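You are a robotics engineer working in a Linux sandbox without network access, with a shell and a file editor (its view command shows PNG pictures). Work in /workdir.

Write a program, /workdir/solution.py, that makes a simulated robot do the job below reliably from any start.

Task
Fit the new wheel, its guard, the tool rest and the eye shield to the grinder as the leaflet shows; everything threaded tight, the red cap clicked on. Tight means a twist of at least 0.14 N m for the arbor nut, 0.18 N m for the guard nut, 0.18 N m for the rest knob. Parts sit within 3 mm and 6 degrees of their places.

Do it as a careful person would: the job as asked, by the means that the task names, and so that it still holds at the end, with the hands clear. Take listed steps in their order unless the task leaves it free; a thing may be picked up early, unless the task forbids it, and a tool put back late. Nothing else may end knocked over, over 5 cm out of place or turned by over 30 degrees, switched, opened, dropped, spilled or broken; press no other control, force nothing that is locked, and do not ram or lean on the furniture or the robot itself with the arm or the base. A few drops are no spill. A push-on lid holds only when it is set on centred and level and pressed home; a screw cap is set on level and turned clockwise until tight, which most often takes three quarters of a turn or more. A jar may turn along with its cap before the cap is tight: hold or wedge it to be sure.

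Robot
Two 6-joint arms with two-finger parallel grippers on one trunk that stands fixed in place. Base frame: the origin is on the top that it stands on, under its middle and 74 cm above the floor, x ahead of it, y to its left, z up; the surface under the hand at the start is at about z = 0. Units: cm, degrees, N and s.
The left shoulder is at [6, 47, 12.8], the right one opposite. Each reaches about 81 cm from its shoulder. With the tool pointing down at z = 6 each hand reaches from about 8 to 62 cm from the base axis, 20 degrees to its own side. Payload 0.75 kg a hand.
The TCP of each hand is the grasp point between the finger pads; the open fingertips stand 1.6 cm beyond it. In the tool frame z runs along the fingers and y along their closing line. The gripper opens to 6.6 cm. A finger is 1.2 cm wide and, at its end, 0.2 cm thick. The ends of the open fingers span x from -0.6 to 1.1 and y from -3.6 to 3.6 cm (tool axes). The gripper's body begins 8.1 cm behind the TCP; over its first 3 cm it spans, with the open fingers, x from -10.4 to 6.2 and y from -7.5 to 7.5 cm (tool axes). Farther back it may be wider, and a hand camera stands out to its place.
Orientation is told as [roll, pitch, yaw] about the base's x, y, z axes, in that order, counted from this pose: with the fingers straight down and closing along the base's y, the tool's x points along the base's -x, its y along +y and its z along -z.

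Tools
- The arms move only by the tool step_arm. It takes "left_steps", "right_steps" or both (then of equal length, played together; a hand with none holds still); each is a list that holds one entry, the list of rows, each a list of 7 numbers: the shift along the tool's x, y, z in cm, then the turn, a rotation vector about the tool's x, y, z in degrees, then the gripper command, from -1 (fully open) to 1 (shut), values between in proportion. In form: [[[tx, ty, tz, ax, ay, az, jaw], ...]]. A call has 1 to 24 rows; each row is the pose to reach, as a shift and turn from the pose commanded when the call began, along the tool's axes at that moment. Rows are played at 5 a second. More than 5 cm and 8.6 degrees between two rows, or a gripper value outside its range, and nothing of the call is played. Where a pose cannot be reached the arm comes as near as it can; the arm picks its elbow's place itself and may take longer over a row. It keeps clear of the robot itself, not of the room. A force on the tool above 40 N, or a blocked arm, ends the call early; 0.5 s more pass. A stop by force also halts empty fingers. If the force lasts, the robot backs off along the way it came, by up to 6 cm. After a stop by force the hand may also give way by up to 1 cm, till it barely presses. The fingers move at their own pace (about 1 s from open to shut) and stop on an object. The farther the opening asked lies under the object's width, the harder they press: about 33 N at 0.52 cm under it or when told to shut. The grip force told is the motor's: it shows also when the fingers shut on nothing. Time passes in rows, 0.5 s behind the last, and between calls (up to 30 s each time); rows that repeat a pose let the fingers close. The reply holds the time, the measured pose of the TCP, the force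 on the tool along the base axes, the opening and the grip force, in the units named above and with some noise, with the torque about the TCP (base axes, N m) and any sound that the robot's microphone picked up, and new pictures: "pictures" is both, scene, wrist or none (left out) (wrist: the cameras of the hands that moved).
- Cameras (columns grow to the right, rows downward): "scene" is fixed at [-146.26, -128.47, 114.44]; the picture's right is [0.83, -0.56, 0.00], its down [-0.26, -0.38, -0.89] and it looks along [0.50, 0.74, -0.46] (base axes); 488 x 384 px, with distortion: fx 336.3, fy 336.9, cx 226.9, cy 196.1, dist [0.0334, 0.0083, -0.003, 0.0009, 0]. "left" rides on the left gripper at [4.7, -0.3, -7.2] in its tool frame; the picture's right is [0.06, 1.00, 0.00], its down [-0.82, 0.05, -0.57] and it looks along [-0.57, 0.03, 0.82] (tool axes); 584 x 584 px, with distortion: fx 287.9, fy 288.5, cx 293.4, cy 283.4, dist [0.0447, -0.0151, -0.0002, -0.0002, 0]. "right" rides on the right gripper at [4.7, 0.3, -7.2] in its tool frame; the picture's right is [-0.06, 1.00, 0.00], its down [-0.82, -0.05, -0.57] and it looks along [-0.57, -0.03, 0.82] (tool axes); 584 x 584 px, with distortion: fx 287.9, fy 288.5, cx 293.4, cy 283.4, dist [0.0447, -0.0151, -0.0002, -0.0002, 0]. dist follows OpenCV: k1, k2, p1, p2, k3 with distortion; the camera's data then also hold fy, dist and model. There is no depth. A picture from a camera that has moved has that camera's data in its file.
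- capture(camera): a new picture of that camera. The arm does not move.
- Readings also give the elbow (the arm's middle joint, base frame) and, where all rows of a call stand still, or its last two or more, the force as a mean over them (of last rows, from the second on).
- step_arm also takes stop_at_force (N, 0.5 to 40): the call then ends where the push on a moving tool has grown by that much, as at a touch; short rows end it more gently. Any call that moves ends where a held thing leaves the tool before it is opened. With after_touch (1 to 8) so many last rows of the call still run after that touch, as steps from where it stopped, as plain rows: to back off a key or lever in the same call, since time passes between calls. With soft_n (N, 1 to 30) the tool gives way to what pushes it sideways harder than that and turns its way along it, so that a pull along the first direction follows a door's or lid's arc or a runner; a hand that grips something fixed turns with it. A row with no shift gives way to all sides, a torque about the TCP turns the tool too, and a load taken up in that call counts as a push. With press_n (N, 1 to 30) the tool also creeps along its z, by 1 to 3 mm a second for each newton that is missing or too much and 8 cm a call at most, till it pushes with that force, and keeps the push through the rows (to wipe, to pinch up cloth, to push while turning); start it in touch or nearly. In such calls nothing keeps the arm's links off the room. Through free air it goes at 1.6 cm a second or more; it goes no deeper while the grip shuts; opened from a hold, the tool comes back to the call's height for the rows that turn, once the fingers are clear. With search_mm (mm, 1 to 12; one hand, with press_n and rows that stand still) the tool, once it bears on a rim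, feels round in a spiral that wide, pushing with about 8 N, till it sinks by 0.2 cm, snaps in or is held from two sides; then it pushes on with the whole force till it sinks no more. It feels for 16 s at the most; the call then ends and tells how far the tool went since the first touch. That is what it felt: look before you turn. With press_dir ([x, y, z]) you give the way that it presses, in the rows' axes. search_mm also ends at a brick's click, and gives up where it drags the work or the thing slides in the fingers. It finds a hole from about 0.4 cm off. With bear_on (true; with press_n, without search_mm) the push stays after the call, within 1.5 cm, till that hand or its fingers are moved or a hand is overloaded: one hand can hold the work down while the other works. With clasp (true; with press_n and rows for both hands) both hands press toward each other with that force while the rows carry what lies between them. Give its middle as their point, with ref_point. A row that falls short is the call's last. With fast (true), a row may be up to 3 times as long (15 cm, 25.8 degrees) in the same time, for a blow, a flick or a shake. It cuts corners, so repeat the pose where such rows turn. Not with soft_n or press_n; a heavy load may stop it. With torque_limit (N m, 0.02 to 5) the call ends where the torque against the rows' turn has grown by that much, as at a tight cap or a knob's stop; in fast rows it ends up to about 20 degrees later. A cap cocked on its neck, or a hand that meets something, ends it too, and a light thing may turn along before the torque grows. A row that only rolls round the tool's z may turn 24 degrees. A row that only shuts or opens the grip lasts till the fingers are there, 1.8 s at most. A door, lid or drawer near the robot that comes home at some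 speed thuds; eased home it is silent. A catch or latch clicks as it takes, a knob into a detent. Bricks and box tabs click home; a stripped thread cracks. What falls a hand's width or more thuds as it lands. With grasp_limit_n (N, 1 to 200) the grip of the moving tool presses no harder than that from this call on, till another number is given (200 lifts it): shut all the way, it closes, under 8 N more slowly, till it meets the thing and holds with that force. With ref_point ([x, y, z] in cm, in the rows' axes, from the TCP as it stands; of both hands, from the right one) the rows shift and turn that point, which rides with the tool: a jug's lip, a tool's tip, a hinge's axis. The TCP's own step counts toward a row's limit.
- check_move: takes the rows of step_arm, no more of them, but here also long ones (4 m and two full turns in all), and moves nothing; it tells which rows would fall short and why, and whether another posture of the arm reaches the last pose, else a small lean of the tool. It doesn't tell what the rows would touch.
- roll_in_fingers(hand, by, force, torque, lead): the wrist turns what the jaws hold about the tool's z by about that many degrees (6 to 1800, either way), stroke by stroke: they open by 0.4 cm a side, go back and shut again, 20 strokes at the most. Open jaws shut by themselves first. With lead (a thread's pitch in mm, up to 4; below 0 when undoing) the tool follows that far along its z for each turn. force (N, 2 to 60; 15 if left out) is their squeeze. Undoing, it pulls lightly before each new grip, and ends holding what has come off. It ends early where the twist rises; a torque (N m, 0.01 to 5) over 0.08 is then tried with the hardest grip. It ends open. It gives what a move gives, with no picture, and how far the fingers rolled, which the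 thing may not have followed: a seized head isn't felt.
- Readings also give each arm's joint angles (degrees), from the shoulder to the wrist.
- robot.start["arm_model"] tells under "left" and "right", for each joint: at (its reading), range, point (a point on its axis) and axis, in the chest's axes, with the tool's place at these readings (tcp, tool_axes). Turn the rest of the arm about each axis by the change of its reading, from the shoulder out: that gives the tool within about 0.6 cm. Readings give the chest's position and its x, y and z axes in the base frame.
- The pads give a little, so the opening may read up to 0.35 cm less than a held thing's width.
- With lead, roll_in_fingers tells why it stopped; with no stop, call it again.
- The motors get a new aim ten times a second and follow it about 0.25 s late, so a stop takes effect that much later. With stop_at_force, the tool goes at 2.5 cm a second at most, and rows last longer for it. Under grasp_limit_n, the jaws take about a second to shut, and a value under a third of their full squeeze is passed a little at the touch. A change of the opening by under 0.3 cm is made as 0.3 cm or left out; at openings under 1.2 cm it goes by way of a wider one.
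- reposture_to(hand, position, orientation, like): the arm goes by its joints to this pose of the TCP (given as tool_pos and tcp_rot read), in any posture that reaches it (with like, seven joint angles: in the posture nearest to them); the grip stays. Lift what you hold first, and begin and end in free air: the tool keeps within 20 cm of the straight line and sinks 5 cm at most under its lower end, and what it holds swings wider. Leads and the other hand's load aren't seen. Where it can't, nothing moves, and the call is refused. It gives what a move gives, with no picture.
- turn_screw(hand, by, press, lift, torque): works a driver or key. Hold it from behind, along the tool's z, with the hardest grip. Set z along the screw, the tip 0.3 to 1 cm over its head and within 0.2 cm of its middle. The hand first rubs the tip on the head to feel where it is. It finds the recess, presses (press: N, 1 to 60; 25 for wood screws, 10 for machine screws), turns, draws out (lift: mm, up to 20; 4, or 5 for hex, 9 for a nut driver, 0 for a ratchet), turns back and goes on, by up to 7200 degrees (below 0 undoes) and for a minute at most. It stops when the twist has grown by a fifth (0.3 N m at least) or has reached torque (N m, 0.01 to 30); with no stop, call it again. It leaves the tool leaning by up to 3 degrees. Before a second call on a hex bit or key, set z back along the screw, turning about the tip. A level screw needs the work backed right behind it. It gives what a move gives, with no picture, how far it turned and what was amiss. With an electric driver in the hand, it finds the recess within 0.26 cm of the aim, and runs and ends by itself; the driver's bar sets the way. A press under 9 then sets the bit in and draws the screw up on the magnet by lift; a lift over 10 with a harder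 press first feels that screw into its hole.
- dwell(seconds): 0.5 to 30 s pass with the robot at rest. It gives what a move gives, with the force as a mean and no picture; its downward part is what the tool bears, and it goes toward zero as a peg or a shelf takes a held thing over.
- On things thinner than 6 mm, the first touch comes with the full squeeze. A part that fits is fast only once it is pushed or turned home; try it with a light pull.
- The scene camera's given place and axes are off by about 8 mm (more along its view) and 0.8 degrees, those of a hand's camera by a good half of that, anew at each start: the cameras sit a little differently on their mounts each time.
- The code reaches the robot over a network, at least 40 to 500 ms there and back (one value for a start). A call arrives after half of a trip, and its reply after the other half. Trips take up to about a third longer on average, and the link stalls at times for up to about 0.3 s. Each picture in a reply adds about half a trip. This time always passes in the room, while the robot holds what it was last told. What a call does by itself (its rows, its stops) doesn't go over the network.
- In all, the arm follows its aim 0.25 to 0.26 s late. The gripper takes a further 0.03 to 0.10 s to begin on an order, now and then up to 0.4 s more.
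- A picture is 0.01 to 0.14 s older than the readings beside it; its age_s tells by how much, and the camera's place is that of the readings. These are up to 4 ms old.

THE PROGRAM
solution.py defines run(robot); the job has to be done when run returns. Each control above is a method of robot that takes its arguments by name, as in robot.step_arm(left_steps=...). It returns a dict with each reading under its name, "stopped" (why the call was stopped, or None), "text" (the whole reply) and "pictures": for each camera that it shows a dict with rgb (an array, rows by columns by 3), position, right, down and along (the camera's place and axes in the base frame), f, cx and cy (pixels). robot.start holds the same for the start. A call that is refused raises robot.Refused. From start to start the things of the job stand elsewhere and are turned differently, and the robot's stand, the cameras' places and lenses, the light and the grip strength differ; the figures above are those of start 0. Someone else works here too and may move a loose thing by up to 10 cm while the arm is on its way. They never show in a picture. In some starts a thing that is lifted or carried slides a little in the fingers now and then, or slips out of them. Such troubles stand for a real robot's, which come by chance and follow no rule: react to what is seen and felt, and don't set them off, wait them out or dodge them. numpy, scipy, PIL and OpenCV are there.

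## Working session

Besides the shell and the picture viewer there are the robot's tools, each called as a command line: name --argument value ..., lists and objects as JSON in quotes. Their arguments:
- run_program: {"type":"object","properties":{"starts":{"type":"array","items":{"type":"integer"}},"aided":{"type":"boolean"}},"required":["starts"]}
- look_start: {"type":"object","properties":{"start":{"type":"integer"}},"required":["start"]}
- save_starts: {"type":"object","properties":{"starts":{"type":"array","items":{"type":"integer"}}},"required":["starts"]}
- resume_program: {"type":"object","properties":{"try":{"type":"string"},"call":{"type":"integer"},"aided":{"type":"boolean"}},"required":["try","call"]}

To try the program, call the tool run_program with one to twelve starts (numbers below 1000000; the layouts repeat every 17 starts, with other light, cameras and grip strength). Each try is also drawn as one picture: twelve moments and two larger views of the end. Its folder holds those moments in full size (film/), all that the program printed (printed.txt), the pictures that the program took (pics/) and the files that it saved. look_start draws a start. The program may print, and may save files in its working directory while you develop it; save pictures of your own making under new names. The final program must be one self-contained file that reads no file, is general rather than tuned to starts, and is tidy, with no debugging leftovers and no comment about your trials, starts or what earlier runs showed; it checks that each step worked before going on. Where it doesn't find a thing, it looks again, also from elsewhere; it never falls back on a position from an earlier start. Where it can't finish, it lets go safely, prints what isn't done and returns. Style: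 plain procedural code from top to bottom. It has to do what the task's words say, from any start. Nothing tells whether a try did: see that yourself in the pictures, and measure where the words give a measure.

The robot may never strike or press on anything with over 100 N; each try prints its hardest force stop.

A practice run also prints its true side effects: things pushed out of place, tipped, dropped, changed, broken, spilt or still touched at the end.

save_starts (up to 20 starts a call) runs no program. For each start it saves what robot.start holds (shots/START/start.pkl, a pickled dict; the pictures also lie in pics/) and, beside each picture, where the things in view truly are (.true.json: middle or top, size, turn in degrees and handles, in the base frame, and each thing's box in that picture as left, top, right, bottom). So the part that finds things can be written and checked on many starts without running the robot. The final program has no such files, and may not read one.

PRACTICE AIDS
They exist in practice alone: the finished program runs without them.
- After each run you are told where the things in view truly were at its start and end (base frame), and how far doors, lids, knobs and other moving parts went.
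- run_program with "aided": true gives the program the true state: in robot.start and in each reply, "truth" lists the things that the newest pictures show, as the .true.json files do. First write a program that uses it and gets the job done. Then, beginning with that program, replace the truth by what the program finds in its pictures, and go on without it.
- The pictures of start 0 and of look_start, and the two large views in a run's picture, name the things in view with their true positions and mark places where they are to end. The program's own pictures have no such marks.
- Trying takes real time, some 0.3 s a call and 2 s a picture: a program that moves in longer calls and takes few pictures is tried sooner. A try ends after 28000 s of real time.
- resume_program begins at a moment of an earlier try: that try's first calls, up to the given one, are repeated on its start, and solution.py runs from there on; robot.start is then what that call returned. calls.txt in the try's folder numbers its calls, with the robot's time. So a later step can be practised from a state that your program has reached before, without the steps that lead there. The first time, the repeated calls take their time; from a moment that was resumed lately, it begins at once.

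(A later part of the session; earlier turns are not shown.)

```bash
cd /workdir && sed -n 1560,2020p solution.py
```

```text
        for gap in gaps if options else ():
            opening = min(OPEN, width + 2 * gap)
            rooms = clearance(hand_balls(opening), [tool for option in options for tool in option[2]], obstacles).reshape(len(options), -1) + grasps[0]['leeway']
            for (index, stand, path, cost), crowded in zip(options, crowding(np.where(rooms[:, 0] > -.12, rooms[:, 1:].min(1), 0.))):
                cost = cost + crowded + 3 * (gaps[0] - gap)
                if (cost < best[index][0] and forearm_room(hand, [inverse(hand, path[0])], obstacles)[0] > 3.9
                        and (carried is None or lift_path(hand, carried, grasps[index], path[0], obstacles))):
                    best[index] = cost, stand, opening
    return best


def picks(hand, kind, stands, grasps, obstacles, heavy=False):
    return rated(hand, stands, grasps, pick_path, (.9, .45), obstacles, kind, heavy)


def release_pose(step):
    """Where the part is let go: at its seat, or as far down as the fingers can follow it."""
    return shifted(seat_of(step), {'bearing': .4, 'collar': .5, 'wheel': 1.3}.get(step[0], 0.) * UP)


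def about(centre, tool, angle, drop=0.):
    """The tool's pose turned about an upright pin, and lowered."""
    return centre + rot_z(angle) @ (tool[0] - centre) - drop * UP, rot_z(angle) @ tool[1]


def swing(hand, centre, tool, opening, obstacles):
    """The angles, anticlockwise and clockwise, up to which the tool can be turned about a pin."""
    angles = np.arange(-168., 169., 6.)
    tools = [about(centre, tool, angle) for angle in angles]
    free = (np.array([strain(hand, pose) for pose in tools]) < 3.5) & (clearance(hand_balls(opening), tools, obstacles) > -.05)
    ends = [6. * np.argmin(np.r_[side, False]) for side in (free[angles > 0], free[angles < 0][::-1])]
    return min(ends[0], max(84., 168. - ends[1])), -min(ends[1], max(84., 168. - ends[0]))


def placings(hand, step, grasps, obstacles):
    """For each grasp its best turn at the grinder. A nut is set on turned back, so that its first stroke is a long one."""
    kind, rise = step[0], max(step[3][0] + 2., 19.6) - release_pose(step)[0][2]
    gap = THREAD_GAP if kind in THREADS else EASE
    found = rated(hand, stands_of(kind, release_pose(step)), grasps, lambda tool: place_path(tool, rise), (gap,), obstacles)
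    for index, (cost, stand, opening) in enumerate(found):
        if kind in THREADS and cost < math.inf:
            tool = compose(stand, grasps[index]['pose'])
            first, last = swing(hand, stand[0], tool, opening, obstacles)
            back = max(angle for angle in np.arange(0., .7 * first + 1., 6.) if angle == 0 or strain(hand, about(stand[0], tool, angle, -rise - 1.)) < 3.)
            found[index] = cost + 250 / (first - last + 5) - 1.4, (stand[0], rot_z(back) @ stand[1]), opening
    return found


def cheapest(moves):
    return min([*moves, {'cost': math.inf}], key=lambda move: move['cost'])


def best_move(hand, part, grasps, gives, obstacles):
    """The cheapest way for a hand to take a part with one of the grasps, each of which has its way to give it away."""
    options = sorted(((grasp, give) for grasp, give in zip(grasps, gives) if give[0] < math.inf), key=lambda option: option[0]['cost'] + option[1][0])
    kind = part['kind']
    takes = picks(hand, kind, stands_of(kind, part['pose']), [grasp for grasp, _ in options], obstacles, kind == 'wheel')
    moves = [{'cost': grasp['cost'] + take[0] + give[0], 'hand': hand, 'part': part, 'grasp': grasp, 'stand': take[1], 'opening': take[2], 'to': give[1]}
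             for (grasp, give), take in zip(options, takes)]
    return cheapest(moves)


def free_spots(kind, obstacles):
    """Places between the arms where a part of the kind can be set down; the roomiest and handiest first."""
    radius = np.linalg.norm(SHAPES[kind]['edges'][:, :2], axis=1).max()
    spots = level_grid((12., -36.), (47., 37.), 2., 0.).reshape(-1, 3).astype(float)
    loops = [circle(reach)[::2] for reach in np.arange(radius + (1.2 if kind == 'wheel' else 3.), 0., -1.5)]
    points = np.vstack([np.c_[loop, np.full(len(loop), height)] for loop in loops for height in (.5, 4., 11.)])
    room = distance_to(obstacles, spots[:, None] + points).min(1)
    spots, chosen = spots[room > .3][np.argsort((np.linalg.norm(spots - (24., 0., 0.), axis=1) / 25 - room)[room > .3])], []
    for spot in spots:
        if len(chosen) < 6 and all(norm(spot - before) > 9 for before in chosen):
            chosen.append(spot)
    return chosen


def plan_move(step, parts):
    """The next move toward a step: straight to the grinder if one grasp serves, else to a better place on the table."""
    kind, grasps = step[0], grasps_of(step[0])
    gives = {hand: placings(hand, step, grasps, things(*parts)) for hand in HANDS}
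    best = cheapest(best_move(hand, part, grasps, gives[hand], things(part)) for hand in HANDS for part in parts)
    for cramped, part in ((cramped, part) for cramped in (False, True) for part in parts):
        if best['cost'] < (math.inf if cramped else 5.):
            break
        obstacles, usable = things(part), {}
        for hand in HANDS:
            ways = grasps_of(kind, cramped)
            costs = np.array([way['cost'] + take[0] for way, take in zip(ways, picks(hand, kind, stands_of(kind, part['pose']), ways, obstacles))])
            usable[hand] = [ways[index] for index in np.argsort(costs)[:12] if costs[index] < math.inf]
        for spot in free_spots(kind, obstacles) if any(usable.values()) else ():
            for yaw in np.arange(0., 360., 120. if len(grasps) > 100 else 30.) if 0 < LOOKS[kind][1] < 4 else (0.,):
                there = {'kind': kind, 'pose': upright(*spot, yaw)}
                onward = 2.5 + min(best_move(hand, there, grasps, gives[hand], obstacles)['cost'] for hand in HANDS)
                for hand in HANDS if onward < best['cost'] else ():
                    move = best_move(hand, part, usable[hand], picks(hand, kind, stands_of(kind, there['pose']), usable[hand], obstacles), obstacles)
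                    if move['cost'] + onward < best['cost']:
                        best = dict(move, cost=move['cost'] + onward, staged=True)
            if best['cost'] < 6.:
                return best
    return best


# ----------------------------------------------------------------------------- setting a fallen part upright

# Further grips, for parts that may lie on the faces by which they are mostly held; and where plates are gripped across their thickness.
SIDE_GRIPS = {'tool rest': [((0., 1., .35), 90., 2.8, 0., 0.), ((.73, 3.985, 3.5), 90., 4.27, 0., 1.)],
              'spark guard': [((-.45, -.22, .4), 0., 2.65, 0., 6.), ((.22, .45, .4), 90., 2.65, 0., 6.)]}
PLATES = {'spark guard': (-.1, .1, .4), 'tool rest': (0., 1.2, .35)}
LEANS, LYING_GAP = np.arange(-180., 180., 5.), .55


def is_up_high(pose):
    """Whether a pose is about as high as the grinder's plate, or higher."""
    return pose[0][2] > 11.


def has_fallen(part):
    return lean_of(part['pose']) > (35. if part['kind'] in WIDE else LEVEL)


def closing_lines(kind, pose):
    """The lines along which the fingers can close on a part: (middle, axes with y along the line, width, drawback, the end that is to come up)."""
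    centre, repeats = weight_centre(SHAPES[kind]), LOOKS[kind][1]
    middle = np.array(PLATES.get(kind, (0., 0., SHAPES[kind]['high'][2] / 2)))
    lines = [(middle, rot_x(side), 2 * middle[2], 1., 1) for side in (-90., 90.) if middle[2] < 2.5]
    for middle, direction, width, _, drawback in GRIPS[kind] + SIDE_GRIPS.get(kind, []):
        if direction is not None:
            sides = direction + np.arange(0., 360., 90. if repeats == 4 else 180.)
        else:
            sides = heading(pose[1][2]) + np.arange(0., 360., 180. if is_aslant(pose) else 20.)
        lines += [(centre + end * (middle - centre), rot_z(side), width, drawback, end) for side in sides for end in (1, -1)[:1 + (kind == 'sleeve')]]
    return lines


def lying_grasps(kind, pose):
    """The ways to grip a part as it lies, with the fingers anywhere round their closing line and clear of the table."""
    grasps = []
    for middle, frame, width, drawback, end in closing_lines(kind, pose):
        fingers = hand_balls(width + 2 * LYING_GAP)[:-len(BOX_BALLS), :3]
        for tilt in LEANS:
            axes = pose[1] @ frame @ tool_axes(0., tilt)
            position = pose[0] + pose[1] @ middle - axes @ (FINGERTIP - (0., 0., .6))
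            rise = max(0., .05 - (position + fingers @ axes.T)[:, 2].min())
            at = compose(invert(pose), (position + rise * UP, axes))
            if axes[2, 2] < -.35 and abs(axes[2, 1]) < .8 and rise < .7 and spares_part(kind, at, width):
                grasps.append({'pose': at, 'width': width, 'tilt': tilt * (frame[2, 2] > .5), 'end': end, 'leeway': .3,
                               'cost': drawback + 2 * rise + 8 * axes[2, 1] ** 2})
    return grasps


@functools.lru_cache(None)
def outcomes(kind, azimuth, end):
    """For each lean toward an azimuth in which a part may be let go: its pose on the table, and the cost of its fall and of the work that is left then."""
    centre, index = weight_centre(SHAPES[kind]), np.arange(len(LEANS))
    turns = np.array([rot_y(lean) @ rot_z(-azimuth) for lean in LEANS])
    heights = -((corners_of(*SHAPES[kind]['solids']) - centre) @ turns[:, 2].T).min(0)
    for _ in LEANS:
        beside = (index[:, None] + (0, -1, 1)) % len(LEANS)
        index = beside[np.arange(len(LEANS)), heights[beside].argmin(1)]
    left = np.abs(LEANS[index]) if end > 0 else 180. - np.abs(LEANS[index])
    left = np.minimum(left, 180. - left) if kind in REVERSIBLE else left
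    cost = np.where(left < LEVEL, 0., 7. + left / 12)
    cost = sum(share * np.roll(cost, shift) for shift, share in zip(range(-2, 3), (.1, .2, .4, .2, .1)))
    return heights[:, None] * UP - turns @ centre, turns, cost + np.abs(wrap(LEANS - LEANS[index])) / 15


def releases(kind, grasp):
    """The poses, but for their place and turn on the table, in which a part held with the grasp can be let go: (cost, pose)."""
    (position, axes), balls, found = grasp['pose'], hand_balls(grasp['width'], 2), []
    about_line = heading(axes[:, 1]) + 90. if abs(axes[2, 1]) < .5 else heading(axes[:, 2])
    for azimuth in about_line + np.arange(0., 180., 45.):
        origins, turns, costs = outcomes(kind, round(azimuth) % 180, grasp['end'])
        heights = origins[:, 2] + (position + balls[:, :3] @ axes.T) @ turns[:, 2].T - balls[:, 3:]
        drops, (_, roll, down) = np.maximum(0., -heights[:-len(BOX_BALLS)].min(0)), -(turns[:, 2] @ axes).T
        costs = costs + 4 * drops + 3 * roll ** 2 + (np.maximum(0., .65 - down) / .3) ** 2
        free = (drops < .7) & (heights[-len(BOX_BALLS):].min(0) + drops > -.25) & (down > .25)
        found += [(costs[index], (origins[index] + drops[index] * UP, turns[index])) for index in np.flatnonzero(free)]
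    return found


def plan_righting(part):
    """The move that best turns a fallen part toward upright: picked up with the hand leaning one way, set down with it leaning the other."""
    kind, obstacles, options = part['kind'], things(part), []
    grasps = lying_grasps(kind, part['pose'])
    for hand in HANDS:
        takes = rated(hand, [part['pose']], grasps, pick_path, (LYING_GAP,), obstacles, kind)
        takes = sorted(zip(grasps, takes), key=lambda pair: pair[0]['cost'] + pair[1][0])
        for rank, (grasp, take) in enumerate(takes):
            alike = any(all(before[key] == grasp[key] for key in ('tilt', 'width', 'end')) for before, _ in takes[:rank])
            if take[0] < math.inf and not (alike and LOOKS[kind][1] != 1):
                options += [(grasp['cost'] + take[0] + cost, hand, grasp, take[2], rest) for cost, rest in releases(kind, grasp)]
    best, spots = {'cost': math.inf}, free_spots(kind, obstacles)
    for rank, (cost, hand, grasp, opening, rest) in enumerate(sorted(options, key=lambda option: option[0])[:600]):
        if cost < best['cost'] - .5 and (rank < 150 or best['cost'] == math.inf):
            stands = [compose(upright(*spot, yaw), rest) for spot in spots for yaw in np.arange(0., 360., 20.)]
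            give, stand, _ = rated(hand, stands, [grasp], pick_path, (.6,), obstacles, kind)[0]
            if cost + give < best['cost']:
                best = {'cost': cost + give, 'hand': hand, 'part': part, 'grasp': grasp, 'stand': part['pose'], 'opening': opening, 'to': stand, 'staged': True}
    return best


# ----------------------------------------------------------------------------- looking the bench over

# Poses of the left hand (place, azimuth, tilt) and its opening; the right hand mirrors them half a round later.
SURVEY = [((44., 22., 27.), -80., 20., OPEN), ((35., 14., 27.), -45., 15., OPEN), ((30., 18., 28.), 10., 10., 0.), ((18., 14., 28.), -70., 5., OPEN),
          ((14., 22., 28.), 0., 0., OPEN), ((18., 26., 28.), -130., 5., OPEN), ((30., 34., 29.), -75., 10., 0.), ((30., 36., 29.), 55., 10., 3.3),
          ((30., 47., 31.), 0., 0., OPEN), ((20., 66., 28.), 35., -5., OPEN), ((42., 58., 29.), 20., 5., OPEN), ((42., 36., 29.), -10., 0., OPEN)]
PARKED = (24., 44., 31.), -10., 0.
WANTED = [step[0] for step in STEPS] + ['peg board']
# Places that the grinder, the arms' feet or distance may keep from the survey.
CORNERS = [(55., 0.), (6., 22.), (6., -22.), (54., -30.), (54., 30.), (20., -64.), (42., -62.), (26., 48.)]


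def sided(hand, place, azimuth, tilt):
    side = 1. if hand == 'left' else -1.
    return np.array(place) * (1., side, 1.), tool_axes(side * azimuth, tilt)


def survey(robot):
    views = []
    for index in range(len(SURVEY)):
        commands = {}
        for hand, stop in (('left', SURVEY[index]), ('right', SURVEY[index - 6])):
            arms[hand]['asked'] = stop[3]
            commands[hand] = commands_for(hand, paced(hand, [joints(hand), inverse(hand, sided(hand, *stop[:3]))]))
            commands[hand] += commands[hand][-1:]
        reply = play(robot, commands, pictures='wrist')
        views += [look(robot, hand, reply) for hand in HANDS]
    return views


def find_grinder(views):
    masks, found = [clear_pixels(view, ROBOT) for view in views], [(.38, None)]
    for pose in proposals(views, masks, 'grinder', upright(0., 0.), BENCH_LOW + (20., 0.), BENCH_HIGH, 8):
        near = best_views(views, (GRINDER, pose), [], 6)
        found.append(fit_standing(near, 'grinder', pose, [])[::-1])
    return max(found, key=lambda entry: entry[0])[1]


def learn_scene(views):
    """Finds what stands on the bench. Returns whether the grinder is among it."""
    learn_table_tone(views)
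    scene['grinder'] = find_grinder(views)
    if scene['grinder'] is None:
        return False
    scene['fixed'] = ROBOT + [(GRINDER, scene['grinder']), (OTHER_JOB, scene['grinder'])]
    board = find_leaflet(views, [clear_pixels(view, things()) for view in views], things())
    if board is not None:
        scene['fixed'] += [(LEAFLET, board), (LEAFLET_FOOT, upright(*board[0][:2], 0., yaw_of(board)))]
    scene['loose'] = find_parts(views, WANTED, things())
    return True


def park(robot, hand):
    pose = sided(hand, *PARKED)
    if not arms[hand]['part']:
        arms[hand]['asked'] = OPEN
    return norm(tool_pose(hand)[0] - pose[0]) < 4 or travel(robot, hand, pose) is not None


def viewpoints(hand, target, tilts, distances):
    """Tool poses within reach from which the hand's camera looks at the target: (strain, azimuth, tilt, distance, pose, the camera's place)."""
    mount = camera_mount(hand, calibration[hand])
    for azimuth, tilt, distance in ((a, t, d) for a in np.arange(-180., 180., 15.) for t in tilts for d in distances):
        axes = tool_axes(azimuth, tilt)
        eye = target - distance * axes @ mount[1][:, 2]
        pose = eye - axes @ mount[0], axes
        if strain(hand, pose) < math.inf:
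            yield strain(hand, pose), azimuth, tilt, distance, pose, eye


def look_around(robot, spot, close=False, height=1.):
    """Views from up to three sides: of the table round a spot, or close ones of what lies there, also at a height."""
    target, views, taken = np.r_[spot[:2], height], [], []
    patch = target + level_grid((-8., -8.), (8.1, 8.1), 4., 0.).reshape(-1, 3) * (.15 if close else 1.)
    distances = (26., 30.) if height > 1. else (17., 22., 30.) if close else (30., 38.)
    options = [(cost / 4 + distance / (12 if close else 30) + abs(tilt - (5. if close else -10.)) / 40 + 3 * hidden_by(things(), patch, eye).mean(), azimuth, hand, pose)
               for hand in HANDS for cost, azimuth, tilt, distance, pose, eye in viewpoints(hand, target, (-10., 5., 20.), distances)]
    for _, azimuth, hand, pose in sorted(options, key=lambda option: option[0]):
        if len(views) < 3 and all(abs(wrap(azimuth - before)) > 50 for before in taken) and clearance(hand_balls(OPEN, 3), [pose], things())[0] > 1.7:
            taken.append(azimuth)
            park(robot, other(hand))
            arms[hand]['asked'] = OPEN
            reply = travel(robot, hand, pose, still=2, pictures='wrist')
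            views += [look(robot, hand, reply)] if reply else []
    return views


def middle_of(kind, pose):
    return pose[0] + pose[1] @ weight_centre(SHAPES[kind])


def look_closely(robot, kind, score, pose, expected):
    """Looks at what seems to be a part from close by, to tell how it lies. Returns whether it is the part."""
    if kind not in WIDE or score < .62:
        spot = middle_of(kind, pose)
        scene['loose'].append({'kind': kind, 'pose': pose})
        views = look_around(robot, spot, kind not in WIDE)
        scene['loose'].pop()
        found = find_fallen(views, kind, things(), spot[:2] - 7., spot[:2] + 7., expected)
        score, pose = found[0] if found and (found[0][0] > FOUND or score < .68) else (score, pose)
        pose = right_way_up(views, kind, pose, things())
    if score > FOUND:
        scene['loose'].append({'kind': kind, 'pose': pose, 'checked': True})
    return score > FOUND


def likeliest(kind, found, count):
    """The best of the fits, one for each place."""
    chosen = []
    for score, pose in found:
        if score > .36 and all(norm(middle_of(kind, pose) - middle_of(kind, before)) > 5. for _, before in chosen):
            chosen.append((score, pose))
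    return chosen[:count]


def search_near(robot, kind, expected):
    """Looks for a part round the pose in which it was last. Returns whether it is found."""
    views = look_around(robot, expected[0])
    found = find_fallen(views, kind, things(), expected[0][:2] - 22., expected[0][:2] + 22., expected)
    return any(look_closely(robot, kind, score, pose, expected) for score, pose in likeliest(kind, found, 2))


def search_bench(robot, kind):
    """Looks the whole bench over again for a part, then closely at what resembles it and into the corners. Returns whether it is found."""
    if not all([park(robot, hand) for hand in HANDS]):
        return False
    views = survey(robot)
    found = find_fallen(views, kind, things(), BENCH_LOW, BENCH_HIGH, upright(0., 0.))
    return (any(look_closely(robot, kind, score, pose, upright(0., 0.)) for score, pose in likeliest(kind, found, 3))
            or any(search_near(robot, kind, upright(*spot)) for spot in CORNERS))


# ----------------------------------------------------------------------------- picking up and putting down

def close_up(robot, hand, reply, part, pose, reach):
    """Fits the part in the hand's picture. Returns its pose and how well edges and colour agree."""
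    view, others = look(robot, hand, reply), things(part)
    pose, agreement = fit_standing([view], part['kind'], pose, others, reach)
    share = tone_share([view], part['kind'], pose, others)
    return pose, agreement * min(1., .5 + share / .3)


def grip(robot, hand, part, grasp, pose):
    """Brings the open fingers the last way round the part and shuts them. Returns whether they hold it."""
    arm, tool = arms[hand], compose(pose, grasp['pose'])
    glide(robot, hand, [backed(tool, .7)], .4)
    for _ in range(3):
        if glide(robot, hand, [tool], .2, True)['stopped']:
            return False
        miss = tool_pose(hand)[0] - tool[0]
        if norm(miss[:2]) < .25 and miss[2] < .12:
            break
    play(robot, with_jaws(hand, 0.))
    hold = compose(invert(tool_pose(hand)), pose)
    if abs(arm['opening'] + .15 - grasp['width']) < .55:
        arm.update(part=part, grasp=grasp, hold=shifted(hold, (0., (invert(grasp['pose'])[0] - hold[0])[1], 0.)))
    return arm['part'] is not None


def take_hold(robot, move):
    """Looks at the part twice on the way to it and grips it. Returns whether it is held."""
    hand, part, grasp, arm = move['hand'], move['part'], move['grasp'], arms[move['hand']]
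    arm.update(asked=OPEN, trim=np.zeros(6), unsure=True)
    reply = travel(robot, hand, backed(compose(move['stand'], grasp['pose']), BACK_OFF), still=2, pictures='wrist')
    if not reply:
        failed_picks.append((hand, compose(move['stand'], grasp['pose'])))
        return False
    start = tool_pose(hand)
    pose, score = close_up(robot, hand, reply, part, move['stand'], 1.2)
    there = score > (.2 if part.get('checked') else .36)
    if there:
        arm['asked'] = move['opening']
        reply = glide(robot, hand, [backed(compose(pose, grasp['pose']), 2.2)], .9, still=1, pictures='wrist')
        pose, second = close_up(robot, hand, reply, part, pose, .4)
        there = second > (.4 if part.get('checked') else .65) * score
    forget(part)
    if there and grip(robot, hand, part, grasp, pose):
        return True
    scene['lost'].append((part['kind'], pose))
    failed_picks.extend([(hand, compose(pose, grasp['pose']))] * there)
    play(robot, with_jaws(hand, move['opening'], commands_for(hand, line_of(hand, [start], 1.))))
    return False


def pick_up(robot, move):
    """Grips the part and lifts it; off the grinder with care, as it may be wedged there. Returns whether it is held."""
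    hand, kind = move['hand'], move['part']['kind']
    if take_hold(robot, move):
        path = lift_path(hand, kind, move['grasp'], tool_pose(hand), things()) or [shifted(tool_pose(hand), 3. * UP)]
        reply = glide(robot, hand, path, .7, **({'stop_at_force': 25.} if is_up_high(move['stand']) else {}))
        if reply['stopped'] and arms[hand]['part']:
            failed_picks.append((hand, compose(move['stand'], move['grasp']['pose'])))
            scene['lost'].append((kind, held_pose(hand)))
            let_go(robot, hand)
    return arms[hand]['part'] is not None


def tool_for(hand, pose):
    return compose(pose, invert(arms[hand]['hold']))


def height_of(hand):
    return held_pose(hand)[0][2]


def let_go(robot, hand, gap=EASE, **options):
    """Opens the fingers a little and draws the hand back."""
    arm, lifted = arms[hand], shifted(tool_pose(hand), .7 * UP)
    arm['part'] = None
    away = commands_for(hand, line_of(hand, [lifted, backed(lifted, BACK_OFF - 1.)], .7), True)
    return play(robot, with_jaws(hand, min(OPEN, arm['grasp']['width'] + 2 * gap), away), **options)


def put_down(robot, hand, pose, grasp_at):
    """Sets the held part down on the table, with the tool at a pose in the part's frame, if the hand gets there.

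    A part that was not upright, or is not set down so, has to be looked for afterwards.
    """
    arm, part, tool = arms[hand], arms[hand]['part'], compose(pose, grasp_at)
    balls = np.vstack([part_balls(part['kind'], arm['hold']), hand_balls(arm['opening'])])
    tool = shifted(tool, -(tool[0] + balls[:, :3] @ tool[1].T)[:, 2].min() * UP)
    if not travel(robot, hand, shifted(tool, 3. * UP)) or not arm['part']:
        return
    glide(robot, hand, [shifted(tool, .8 * UP)], .5)
    for _ in range(3):
        if arm['part'] and tool_pose(hand)[0][2] > tool[0][2] + .05 and arm['force'][2] < 9.:
            glide(robot, hand, [shifted(tool, -.15 * UP)], .2, True)
    if not arm['part']:
        return
    place = np.r_[held_pose(hand)[0][:2], 0.]
    if has_fallen(part) or lean_of(compose(tool, arm['hold'])) > LEVEL:
        scene['lost'].append((part['kind'], held_pose(hand)))
    else:
        scene['loose'].append({'kind': part['kind'], 'pose': (place, pose[1])})
    let_go(robot, hand, .6 if has_fallen(part) else EASE)


def set_down_here(robot, hand):
    """Lowers the held part onto whatever is under it and lets go."""
    arm, tool = arms[hand], tool_pose(hand)
    balls = np.vstack([part_balls(arm['part']['kind'], arm['hold']), hand_balls(arm['opening'])])
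    tools = [shifted(tool, -drop * UP) for drop in np.arange(0., max(.1, (tool[0] + balls[:, :3] @ tool[1].T)[:, 2].min()), .1)]
    rooms = clearance(balls, tools, things())
    glide(robot, hand, [tools[np.argmin(np.r_[rooms[1:] > min(.1, rooms[0] - .05), False])]], .4, True)
    if arm['part']:
        scene['lost'].append((arm['part']['kind'], held_pose(hand)))
        let_go(robot, hand)


def set_aside(robot, hand):
    """Puts the held part on some free place of the table, level if the hand can do that."""
    arm, kind = arms[hand], arms[hand]['part']['kind']
    park(robot, other(hand))
    for limit, grasp in ((3., dict(arm['grasp'], pose=invert(arm['hold']))), (3., arm['grasp']), (9., arm['grasp'])):
        for spot in free_spots(kind, things()):
            for yaw in np.arange(0., 360., 30.) if 0 < LOOKS[kind][1] < 4 else (0.,):
                cost, stand, _ = picks(hand, kind, stands_of(kind, upright(*spot, yaw)), [grasp], things())[0]
                if cost < limit:
                    put_down(robot, hand, stand, grasp['pose'])
                if not arm['part']:
```

```bash
cd /workdir && sed -n 2020,2480p solution.py
```

```text
                if not arm['part']:
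                    return
    set_down_here(robot, hand)


# ----------------------------------------------------------------------------- watching the work

SEEN = .36


def watch_pose(hand, target, worker_poses, part_thing):
    """Where the free hand sees best what the other one does at the target."""
    worker = other(hand)
    bodies = [arm_things(worker, inverse(worker, pose)) for pose in worker_poses]
    shape, (origin, axes) = part_thing
    rim = origin + shape['edges'][::len(shape['edges']) // 40, :3] @ axes.T
    points = np.vstack([rim[~hidden_by([part_thing], rim + (0, 0, .03), rim.mean(0) + 30 * UP)][:30], np.linspace(target - .6 * UP, target + UP, 12)])
    first_sight = (target - compose(worker_poses[0], camera_mount(worker, calibration[worker]))[0])[:2]
    options = [(cost / 3 + (distance / 18) ** 2 + 1.5 * math.cos(math.radians(azimuth - heading(first_sight))) ** 2 + abs(tilt - 30) / 30, pose, eye)
               for cost, azimuth, tilt, distance, pose, eye in viewpoints(hand, target, (18., 30., 42.), (15., 18., 22., 27., 34.))]
    best = math.inf, None
    for cost, pose, eye in sorted(options, key=lambda option: option[0]):
        if cost < best[0]:
            hidden = behind_fingers({'tool': pose, 'pose': (eye, None), 'opening': OPEN}, points)
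            cost += 3 * (hidden | hidden_by(bodies[0][:1] + assembly(), points + .04 * UP, eye)).mean()
            if cost < best[0] and clearance(hand_balls(OPEN, 3), [pose], things() + sum(bodies, []))[0] > 1.7:
                best = cost, pose
    return best[1]


def anchor(view, others):
    """Sets the view's pose right against the grinder and what is fitted to it."""
    top = shifted(scene['grinder'], 15. * UP)
    pose = search(sights_of([view], assembly(), others, 6.), top, step_grid((.3, .1), (.3, .1), (.3, .1)))
    view['pose'] = compose(compose(top, invert(pose)), view['pose'])
    pose, agreement, _ = refine(sights_of([view], assembly(), others), top, [.15, .15, .15, .25, .25, .25], (2.5, 1.5))
    view['pose'] = compose(compose(top, invert(pose)), view['pose'])
    view['tool'] = compose(view['pose'], invert(camera_mount(view['hand'], calibration[view['hand']])))
    return agreement


def work_views(robot, hand, reply, kind, pose):
    """The working hand's view and, if it watches, the other's; both set right against the grinder."""
    views = [look(robot, hand, reply)] + ([look(robot, other(hand))] if arms[other(hand)]['watching'] else [])
    for view in views:
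        anchor(view, [(SHAPES[kind], pose)] + arm_things(other(view['hand']))[:1])
    return views


def fit_at_grinder(views, kind, pose, guesses):
    """Fits a part at the grinder; each guess tells by which steps it may be off, the likeliest first.

    Returns its pose and how well its edges agree.
    """
    shape, bodies, found = SHAPES[kind], [arm_things(other(view['hand']))[:1] for view in views], []

    def sights(at):
        return [(view, *visible_edges(view, [(shape, at)], assembly() + body, 1.5, int(140 + 30 * shape['high'][0]))) for view, body in zip(views, bodies)]

    for rank, ways in enumerate(guesses):
        for start in starting_turns(kind, pose):
            spread = np.vstack([ways, np.r_[0, 0, 0, 9. * UP]]) if kind == 'knob' else ways
            fit = home_in(sights(start), start, spread)
            for reaches in ((3., 2.), (2., 1.5)):
                fit, agreement, _ = refine(sights(fit), fit, spread, reaches, start)
            if kind == 'knob':
                fit = fit[0], fit[1] @ rot_z(yaw_of(pose) - yaw_of(fit))
            found.append((agreement - .02 * rank, agreement, fit))
    return max(found, key=lambda entry: entry[0])[:0:-1]


def slide_ways(hand, size):
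    """The steps by which the held part is likely to be off: a little every way, more where it can slide between the fingers."""
    (origin, _), (position, axes), turns = held_pose(hand), tool_pose(hand), LOOKS[arms[hand]['part']['kind']][1] > 0
    pivot = np.r_[np.radians(np.cross(axes[:, 1], origin - position - axes @ FINGERTIP)), axes[:, 1]]
    slides = [np.r_[.2 * axes[:, 0], 0, 0, 0], np.r_[.15 * axes[:, 2], 0, 0, 0], 3. * pivot, np.r_[0, 0, 0, 2. * turns * UP]]
    return np.vstack([size * np.array(slides), np.diag([.1, .1, .1, .4, .4, 0.])[:5]])


def trim_arm(hand, view):
    """Takes up the arm's remaining error as a view that was set right against the grinder tells it."""
    arms[hand]['trim'][:3] += np.linalg.solve(jacobian(hand, joints(hand))[:3, :3], view['tool'][0] - tool_pose(hand)[0])


def measure_held(robot, hand, reply=None):
    """Corrects the part's hold by what the hands see. Returns how well its edges agree, and by how much the hold was off."""
    kind = arms[hand]['part']['kind']
    views = work_views(robot, hand, reply, kind, held_pose(hand))
    trim_arm(hand, views[0])
    pose, agreement = fit_at_grinder(views, kind, held_pose(hand), [slide_ways(hand, size) for size in (.15, 1., 2., 4.)])
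    change = pose_error(pose, held_pose(hand))
    arms[hand]['hold'] = compose(invert(tool_pose(hand)), pose)
    return agreement, norm(change[:3]) + norm(change[3:]) / 12


def inspect(robot, hand, kind, pose, reply=None):
    """Looks for a part near a pose at the grinder. Returns its pose and how well its edges agree."""
    views, turns = work_views(robot, hand, reply, kind, pose), LOOKS[kind][1] > 0
    guesses = [size * np.diag([.03, .03, .15, .7, .7, 1. * turns]) for size in (1., 3., 7.)]
    pose, agreement = fit_at_grinder(views, kind, pose, [np.diag([.025, .025, .2, .2, .2, 0.])] if kind in THREADS else guesses)
    return pose, agreement


# ----------------------------------------------------------------------------- setting a part on its pin

def bring(robot, hand, step, seat):
    """Carries the held part over its pin and sets the other hand to watch. Returns whether it is there."""
    kind, entry, watcher = step[0], step[3][0], other(hand)
    hover = at_height(seat, max(entry + 2.7, 19.8))
    if not travel(robot, hand, tool_for(hand, hover)) or not arms[hand]['part']:
        return False
    poses = [tool_for(hand, at_height(seat, height)) for height in (entry + .5, hover[0][2], seat[0][2])]
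    watch = watch_pose(watcher, at_height(seat, entry)[0], poses + [backed(poses[-1], BACK_OFF)], (SHAPES[kind], at_height(seat, entry + .5)))
    arms[watcher]['watching'] = watch is not None and travel(robot, watcher, watch) is not None
    return arms[hand]['part'] is not None


def badly_held(hand, step, seat):
    """Whether the part has slid so far in the fingers that it had better be gripped anew."""
    off = compose(arms[hand]['grasp']['pose'], arms[hand]['hold'])
    tools = [tool_for(hand, at_height(seat, height)) for height in (step[3][0] + 1.5, seat[0][2])]
    return lean_of(off) > 16. or norm(off[0]) > 1.3 or max(strain(hand, tool, 25.) for tool in tools) == math.inf


def aim(robot, hand, step, seat):
    """Holds the part over its pin till both cameras agree with where it is thought to be. Returns whether they do."""
    for _ in range(4):
        reply = glide(robot, hand, [tool_for(hand, at_height(seat, step[3][0] + 1.4))], .4, still=1, pictures='wrist')
        if not arms[hand]['part']:
            return False
        agreement, change = measure_held(robot, hand, reply)
        if badly_held(hand, step, seat):
            return False
        if change < .45 and agreement > SEEN:
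            return True
    return False


def sink(robot, hand, seat, height, speed, radius, **options):
    """Lowers the held part to a height while the wrist stirs it a little, so that its holes find their pins."""
    start = height_of(hand)
    count, path = int(np.clip((start - height) / speed + 1, 3, 22)), []
    for row in range(1, count + 1):
        q = inverse(hand, tool_for(hand, at_height(seat, start + (height - start) * row / count)))
        if q is not None:
            size, weight = radius * min(1., row / 5, count - row), np.array([50., 50., 7., 1.5, 1.5, 5.])
            stir = size * np.array([math.cos(.9 * row), math.sin(.9 * row), 0., 0., 0., 4. * math.sin(1.45 * row)])
            system = np.vstack([jacobian(hand, q) * weight[:, None], np.diag([8., 60., 20., 1., 1., 1.])])
            path.append(q + np.linalg.lstsq(system, np.r_[stir * weight, np.zeros(6)], rcond=None)[0])
    reply = play(robot, {hand: commands_for(hand, path or [joints(hand)], True)}, **options)
    return reply


def lowest_release(hand, seat):
    """How far down the fingers can follow the part and still open; in the boss round the collar they would wedge."""
    heights = seat[0][2] + np.arange(.45 * (arms[hand]['part']['kind'] == 'collar'), 1.25, .1)
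    room = clearance(hand_balls(arms[hand]['grasp']['width'] + 2 * EASE), [tool_for(hand, at_height(seat, height)) for height in heights], things())
    return heights[np.argmax(room > min(-.06, room.max() - .05))]


def highest_hole(kind, pose):
    return max((pose[0] + pose[1] @ (*hole, 0.))[2] for hole in HOLES.get(kind, [(0., 0.)]))


def pass_gate(robot, hand, step, seat, gate, floor, radius):
    """Stirs the part through a narrow place on its pin; further down, where the pin guides it, also with a harder push."""
    arm, kind, first = arms[hand], step[0], gate == step[3][0]
    if height_of(hand) > gate + .7:
        sink(robot, hand, seat, gate + .45, .3, 0.)
    for depth, through in ((.27 + 3 * radius, max(gate - .22, min(floor + .15, gate - .1))), (1.15, gate - .1))[:1 if first else 2]:
        reply = arm['part'] and sink(robot, hand, seat, max(gate, floor + .45) - depth, .05, radius, still=1, pictures='wrist')
        if arm['part'] and (first or LOOKS[kind][1] or height_of(hand) > gate - .4):
            measure_held(robot, hand, reply)
        if arm['part'] and highest_hole(kind, held_pose(hand)) < through:
            return True
    return False


def lower(robot, hand, step, seat, radius):
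    """Takes the part down its pin, checking at each narrow place that it has passed. Returns whether it has."""
    arm, floor = arms[hand], lowest_release(hand, seat)
    if not all(pass_gate(robot, hand, step, seat, gate, floor, radius) for gate in step[3]):
        return False
    for _ in range(5):
        height = height_of(hand)
        if arm['part'] and height > floor + .08 and arm['force'][2] < 11.:
            sink(robot, hand, seat, max(height - 2.2, floor + .3) if height > floor + .7 else floor - .1, .22, .04)
    if arm['part'] and step[0] == 'collar' and height_of(hand) < floor - .2:
        glide(robot, hand, [tool_for(hand, at_height(seat, floor))], .2, True)
    return arm['part'] is not None


def arc(hand, centre, tool, angle, drop):
    """Joint angles, one a row, that turn the tool about an upright pin and lower it meanwhile."""
    shares = np.linspace(0., 1., math.ceil(abs(angle) / 7.4 + .01) + 1)[1:]
    path = [inverse(hand, about(centre, tool, share * angle, share * drop)) for share in shares]
    return [q for q in path if q is not None] or [joints(hand)]


def start_thread(robot, hand, step, seat, radius):
    """Sets the held nut on the tip of its thread. Returns whether it bears on it, centred and level."""
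    arm, tip = arms[hand], step[3][0]
    sink(robot, hand, seat, tip + .45, .3, 0.)
    reply = arm['part'] and sink(robot, hand, seat, tip - .35, .05, .8 * radius, still=1, pictures='wrist')
    if not arm['part'] or measure_held(robot, hand, reply)[0] < SEEN:
        return False
    highest = tip + (.2 if step[0] == 'arbor nut' else .08)
    return norm((held_pose(hand)[0] - seat[0])[:2]) < .2 and height_of(hand) < highest and lean_of(held_pose(hand)) < 4.


def nut_tool(hand, seat, level, angle, aside=0.):
    """The tool's pose round a nut that stands at a level on its pin: turned by an angle, and set a little aside."""
    position, axes = about(seat[0], compose(at_height(seat, level), arms[hand]['grasp']['pose']), angle)
    return position + aside * np.cross(axes[:, 1], UP), axes


def screw_down(robot, hand, step, seat):
    """Turns the nut down its thread, stroke by stroke, and lets go. Returns whether it got to its seat.

    The last strokes are short and each takes another grip. The twist that ends a stroke is raised step by
    step, so that the nut is known to bear more than is asked even where the fingers slip on it.
    """
    arm, kind, centre, part = arms[hand], step[0], seat[0], arms[hand]['part']
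    (pitch, twist), opening = THREADS[kind], arm['grasp']['width'] + 2 * THREAD_GAP
    park(robot, other(hand))
    first, last = swing(hand, centre, nut_tool(hand, seat, centre[2], 0.), opening, things())
    level, angle, felt, finishing, proving, unseen = step[3][0] - .15, 0., 0., 0, 0, 0
    tool = tool_for(hand, at_height(seat, level - .15))
    for stroke in range(90):
        turn, limit = max(last - angle, -40. if felt else -75. if finishing else -360.), max(twist + .01, felt + .06)
        path = arc(hand, centre, tool, turn, min(-pitch * turn / 360, level - centre[2]))
        reply = play(robot, with_jaws(hand, 0., commands_for(hand, path, True)), torque_limit=limit)
        halted, slipped = 'torque' in (reply['stopped'] or ''), not arm['part']
        if slipped:
            scene['lost'].pop()
        middle = (first + last) / 2
        reached = middle + wrap(heading(tool_pose(hand)[1][:, 1]) - heading(nut_tool(hand, seat, level, middle)[1][:, 1]))
        level = max(centre[2], level - pitch * (angle - reached) / 360)
        angle = first - max(0., first - last - 75.) * (.38 * finishing % 1.)
        aside = (0., -.2, .2)[finishing % 3]
        looks = stroke % 4 == 0 or halted and not felt or slipped or unseen
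        back = arc(hand, centre, nut_tool(hand, seat, level, reached, aside), angle - reached, 0.)
        reply = play(robot, with_jaws(hand, opening, commands_for(hand, back)), **({'still': 1, 'pictures': 'wrist'} if looks else {}))
        arm['part'] = part
        if looks:
            pose, agreement = inspect(robot, hand, kind, at_height(seat, level), reply)
            level = np.clip(pose[0][2], centre[2], step[3][0]) if agreement > SEEN else level
            unseen = unseen + 1 if slipped and agreement < SEEN else 0
        tool = nut_tool(hand, seat, level, angle, aside)
        felt = limit if halted and level < centre[2] + .28 else felt
        finishing += felt > 0 or level < centre[2] + .05
        proving += felt > twist
        if felt > twist + .12 or proving > 7 or finishing >= 36 or unseen > 1:
            break
        if norm(tool_pose(hand)[0] - tool[0]) > .2:
            glide(robot, hand, [tool], .2)
    let_go(robot, hand, THREAD_GAP)
    if unseen > 1 and not felt:
        scene['lost'].append((kind, seat))
        return False
    scene['fitted'].append({'kind': kind, 'pose': seat, 'fast': felt > twist})
    return True


def press_home(robot, hand, step, seat, radius):
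    """Pushes the held cap onto the post till it clicks. Returns whether it has."""
    scene['heard'].clear()
    sink(robot, hand, seat, step[3][0] + .45, .3, 0.)
    for depth, share in ((.45, 1.), (.9, .5), (1.3, 0.), (1.7, 0.), (2., 0.)):
        if arms[hand]['part'] and not scene['heard']:
            sink(robot, hand, seat, step[3][0] - depth, .06, share * radius)
    return bool(scene['heard'])


# ----------------------------------------------------------------------------- the job

def is_seated(kind, pose, seat):
    off, turns = pose_error(pose, seat), LOOKS[kind][1] == 1
    askew = math.degrees(math.acos(min(1., pose[1][:, 2] @ seat[1][:, 2]))) > 4.5 or turns and abs(off[5]) > 15.
    return norm(off[:2]) < .3 and off[2] > -.3 and highest_hole(kind, pose) < seat[0][2] + .25 and not askew


def search_grinder(robot, step):
    """Looks for a step's part on top of the grinder."""
    kind, views = step[0], look_around(robot, scene['grinder'][0], True, 18.5)
    for view in views:
        anchor(view, [])
    found = find_perched(views, kind, things(), seat_of(step), step[3][0]) if views else []
    if found and found[0][0] > FOUND:
        scene['loose'].append({'kind': kind, 'pose': right_way_up(views, kind, found[0][1], things()), 'checked': True})


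def find_lost(robot, step=None):
    """Looks for what has moved or slipped: on the table, and then on the grinder if it fell near that."""
    while scene['lost']:
        kind, pose = scene['lost'].pop()
        if search_near(robot, kind, pose):
            continue
        if kind == 'block':
            scene['loose'].append({'kind': kind, 'pose': pose})
        elif step and is_up_high(pose) and norm((pose[0] - scene['grinder'][0])[:2]) < 22.:
            search_grinder(robot, step)


def fit_held(robot, hand, step, seat):
    """Sets the held part on its pin, lets go and looks at it. Returns whether it sits in its place.

    A part that sticks halfway down is let go now and then, as its own weight may seat it.
    """
    arm, kind, part = arms[hand], step[0], arms[hand]['part']
    set_on = start_thread if kind in THREADS else press_home if kind == 'cap' else lower
    for attempt in range(6):
        aimed = aim(robot, hand, step, seat)
        if arm['part'] and not aimed:
            break
        down = aimed and set_on(robot, hand, step, seat, .11 + .025 * attempt)
        if arm['part'] and not down and (attempt % 3 < 2 or highest_hole(kind, held_pose(hand)) > step[3][0] - 1.):
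            continue
        if down and kind in THREADS:
            return screw_down(robot, hand, step, seat)
        if not arm['part']:
            scene['lost'].pop()
        reply = let_go(robot, hand, still=2, pictures='wrist')
        pose, agreement = inspect(robot, hand, kind, at_height(seat, step[3][0]) if kind in THREADS else seat, reply)
        if kind not in THREADS and (is_seated(kind, pose, seat) if agreement > SEEN and not (down and kind == 'cap') else down):
            scene['fitted'].append({'kind': kind, 'pose': seat, 'fast': down or kind != 'cap'})
            return True
        if agreement > SEEN and norm((pose[0] - seat[0])[:2]) < .6:
            glide(robot, hand, [backed(compose(pose, arm['grasp']['pose']), 2.2)], .7)
            if grip(robot, hand, part, arm['grasp'], pose) and kind in THREADS:
                return screw_down(robot, hand, step, seat)
            if arm['part']:
                continue
            let_go(robot, hand)
        scene['lost'].append((kind, seat))
        return False
    if arm['part']:
        glide(robot, hand, [shifted(tool_pose(hand), max(step[3][0] + 2.5 - height_of(hand), .5) * UP)], .4)
    return False


def is_on_thread(step, pose):
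    seat = seat_of(step)[0]
    return step[0] in THREADS and norm((pose[0] - seat)[:2]) < .25 and seat[2] - .3 < pose[0][2] < step[3][0] + .15 and lean_of(pose) < 4.


def screw_in_place(robot, step, move):
    """Grips a nut that has come to stand on its thread and turns it down. Returns whether it got to its seat."""
    hand, opening = move['hand'], move['grasp']['width'] + 2 * THREAD_GAP
    if not take_hold(robot, dict(move, stand=(move['stand'][0], move['to'][1]), opening=opening)):
        return False
    measure_held(robot, hand)
    return screw_down(robot, hand, step, upright(*seat_of(step)[0], yaw_of(held_pose(hand))))


def pass_over(parts, seat):
    """Counts what no hand can take among the obstacles, as it may be something else, so that the search goes on."""
    for part in parts:
        forget(part)
        scene['fixed'].append((SHAPES[part['kind']], part['pose']))
    scene['lost'].append((parts[0]['kind'], seat))


def do_step(robot, step):
    """Fetches a part and fits it, finding it again if it has moved or slipped. Returns whether it is fitted."""
    kind = step[0]
    failed_picks.clear()
    for _ in range(12):
        find_lost(robot, step)
        if all(part['kind'] != kind for part in scene['loose']) and not search_bench(robot, kind):
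            return False
        parts = [part for part in scene['loose'] if part['kind'] == kind]
        for part in parts:
            if kind not in THREADS and kind != 'cap' and is_seated(kind, part['pose'], seat_of(step)):
                forget(part)
                scene['fitted'].append({'kind': kind, 'pose': seat_of(step), 'fast': True})
                return True
        parts = [part for part in parts if is_up_high(part['pose'])] or parts
        move = plan_move(step, [part for part in parts if not has_fallen(part)])
        if move['cost'] == math.inf:
            move = cheapest(plan_righting(part) for part in parts if has_fallen(part))
            failed_picks.extend((move['hand'], compose(move[end], move['grasp']['pose'])) for end in ('stand', 'to') if end in move)
        if move['cost'] == math.inf:
            pass_over(parts, seat_of(step))
            continue
        hand = move['hand']
        park(robot, other(hand))
        if is_on_thread(step, move['stand']) and not move.get('staged'):
            if screw_in_place(robot, step, move):
                return True
            continue
        if not pick_up(robot, move):
            continue
        seat = seat_of(step)[0], move['to'][1]
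        if move.get('staged'):
            put_down(robot, hand, move['to'], invert(arms[hand]['hold']))
        elif bring(robot, hand, step, seat) and fit_held(robot, hand, step, seat):
            return True
        elif not arms[hand]['part'] and not scene['lost']:
            return False
        if arms[hand]['part']:
            failed_picks.append((hand, compose(move['stand'], move['grasp']['pose'])))
            set_aside(robot, hand)
    return False


def put_back(robot, kind, home):
    """Returns a thing that a falling part may have knocked away to its place. Returns whether it stands there."""
    for _ in range(5):
        last = [part['pose'] for part in scene['loose'] if part['kind'] == kind] + [pose for _, pose in scene['lost']] + [home]
        scene.update(loose=[part for part in scene['loose'] if part['kind'] != kind], lost=[])
        if not search_near(robot, kind, last[0]) and not search_bench(robot, kind):
            return False
        part = scene['loose'][-1]
        grasps, obstacles = grasps_of(kind), things(part)
        if has_fallen(part):
            move = plan_righting(part)
        elif norm((part['pose'][0] - home[0])[:2]) < 3.:
            return True
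        else:
            move = cheapest(best_move(hand, part, grasps, picks(hand, kind, stands_of(kind, home), grasps, obstacles), obstacles) for hand in HANDS)
        if move['cost'] == math.inf:
            return False
        park(robot, other(move['hand']))
        if pick_up(robot, move):
            put_down(robot, move['hand'], move['to'], invert(arms[move['hand']]['hold']))
        clear_hands(robot)
    return False


def look_over(robot):
    """Calibrates the arms and finds the grinder and its parts, in up to three rounds. Returns whether that worked."""
    for _ in range(3):
        views = survey(robot)
        if calibrate(views) and learn_scene(views):
            return True
    return False


def clear_hands(robot):
    for hand in HANDS:
        if arms[hand]['part']:
            set_aside(robot, hand)
    for hand in HANDS:
        park(robot, hand)


def run(robot):
    note(robot.start)
    for hand in HANDS:
        settle_command(robot, hand)
    done = 0
    if look_over(robot):
        clear_hands(robot)
        while done < len(STEPS) and do_step(robot, STEPS[done]):
            done += 1
        clear_hands(robot)
    undone = [kind + ' may be out of place' for kind, home in scene['knocked'].items() if not put_back(robot, kind, home)]
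    undone += [part['kind'] + ' may be loose' for part in scene['fitted'] if not part['fast']] + [step[0] for step in STEPS[done:]]
    clear_hands(robot)
    print('Not done: ' + ', '.join(undone) + '.' if undone else 'All parts are fitted.')
```

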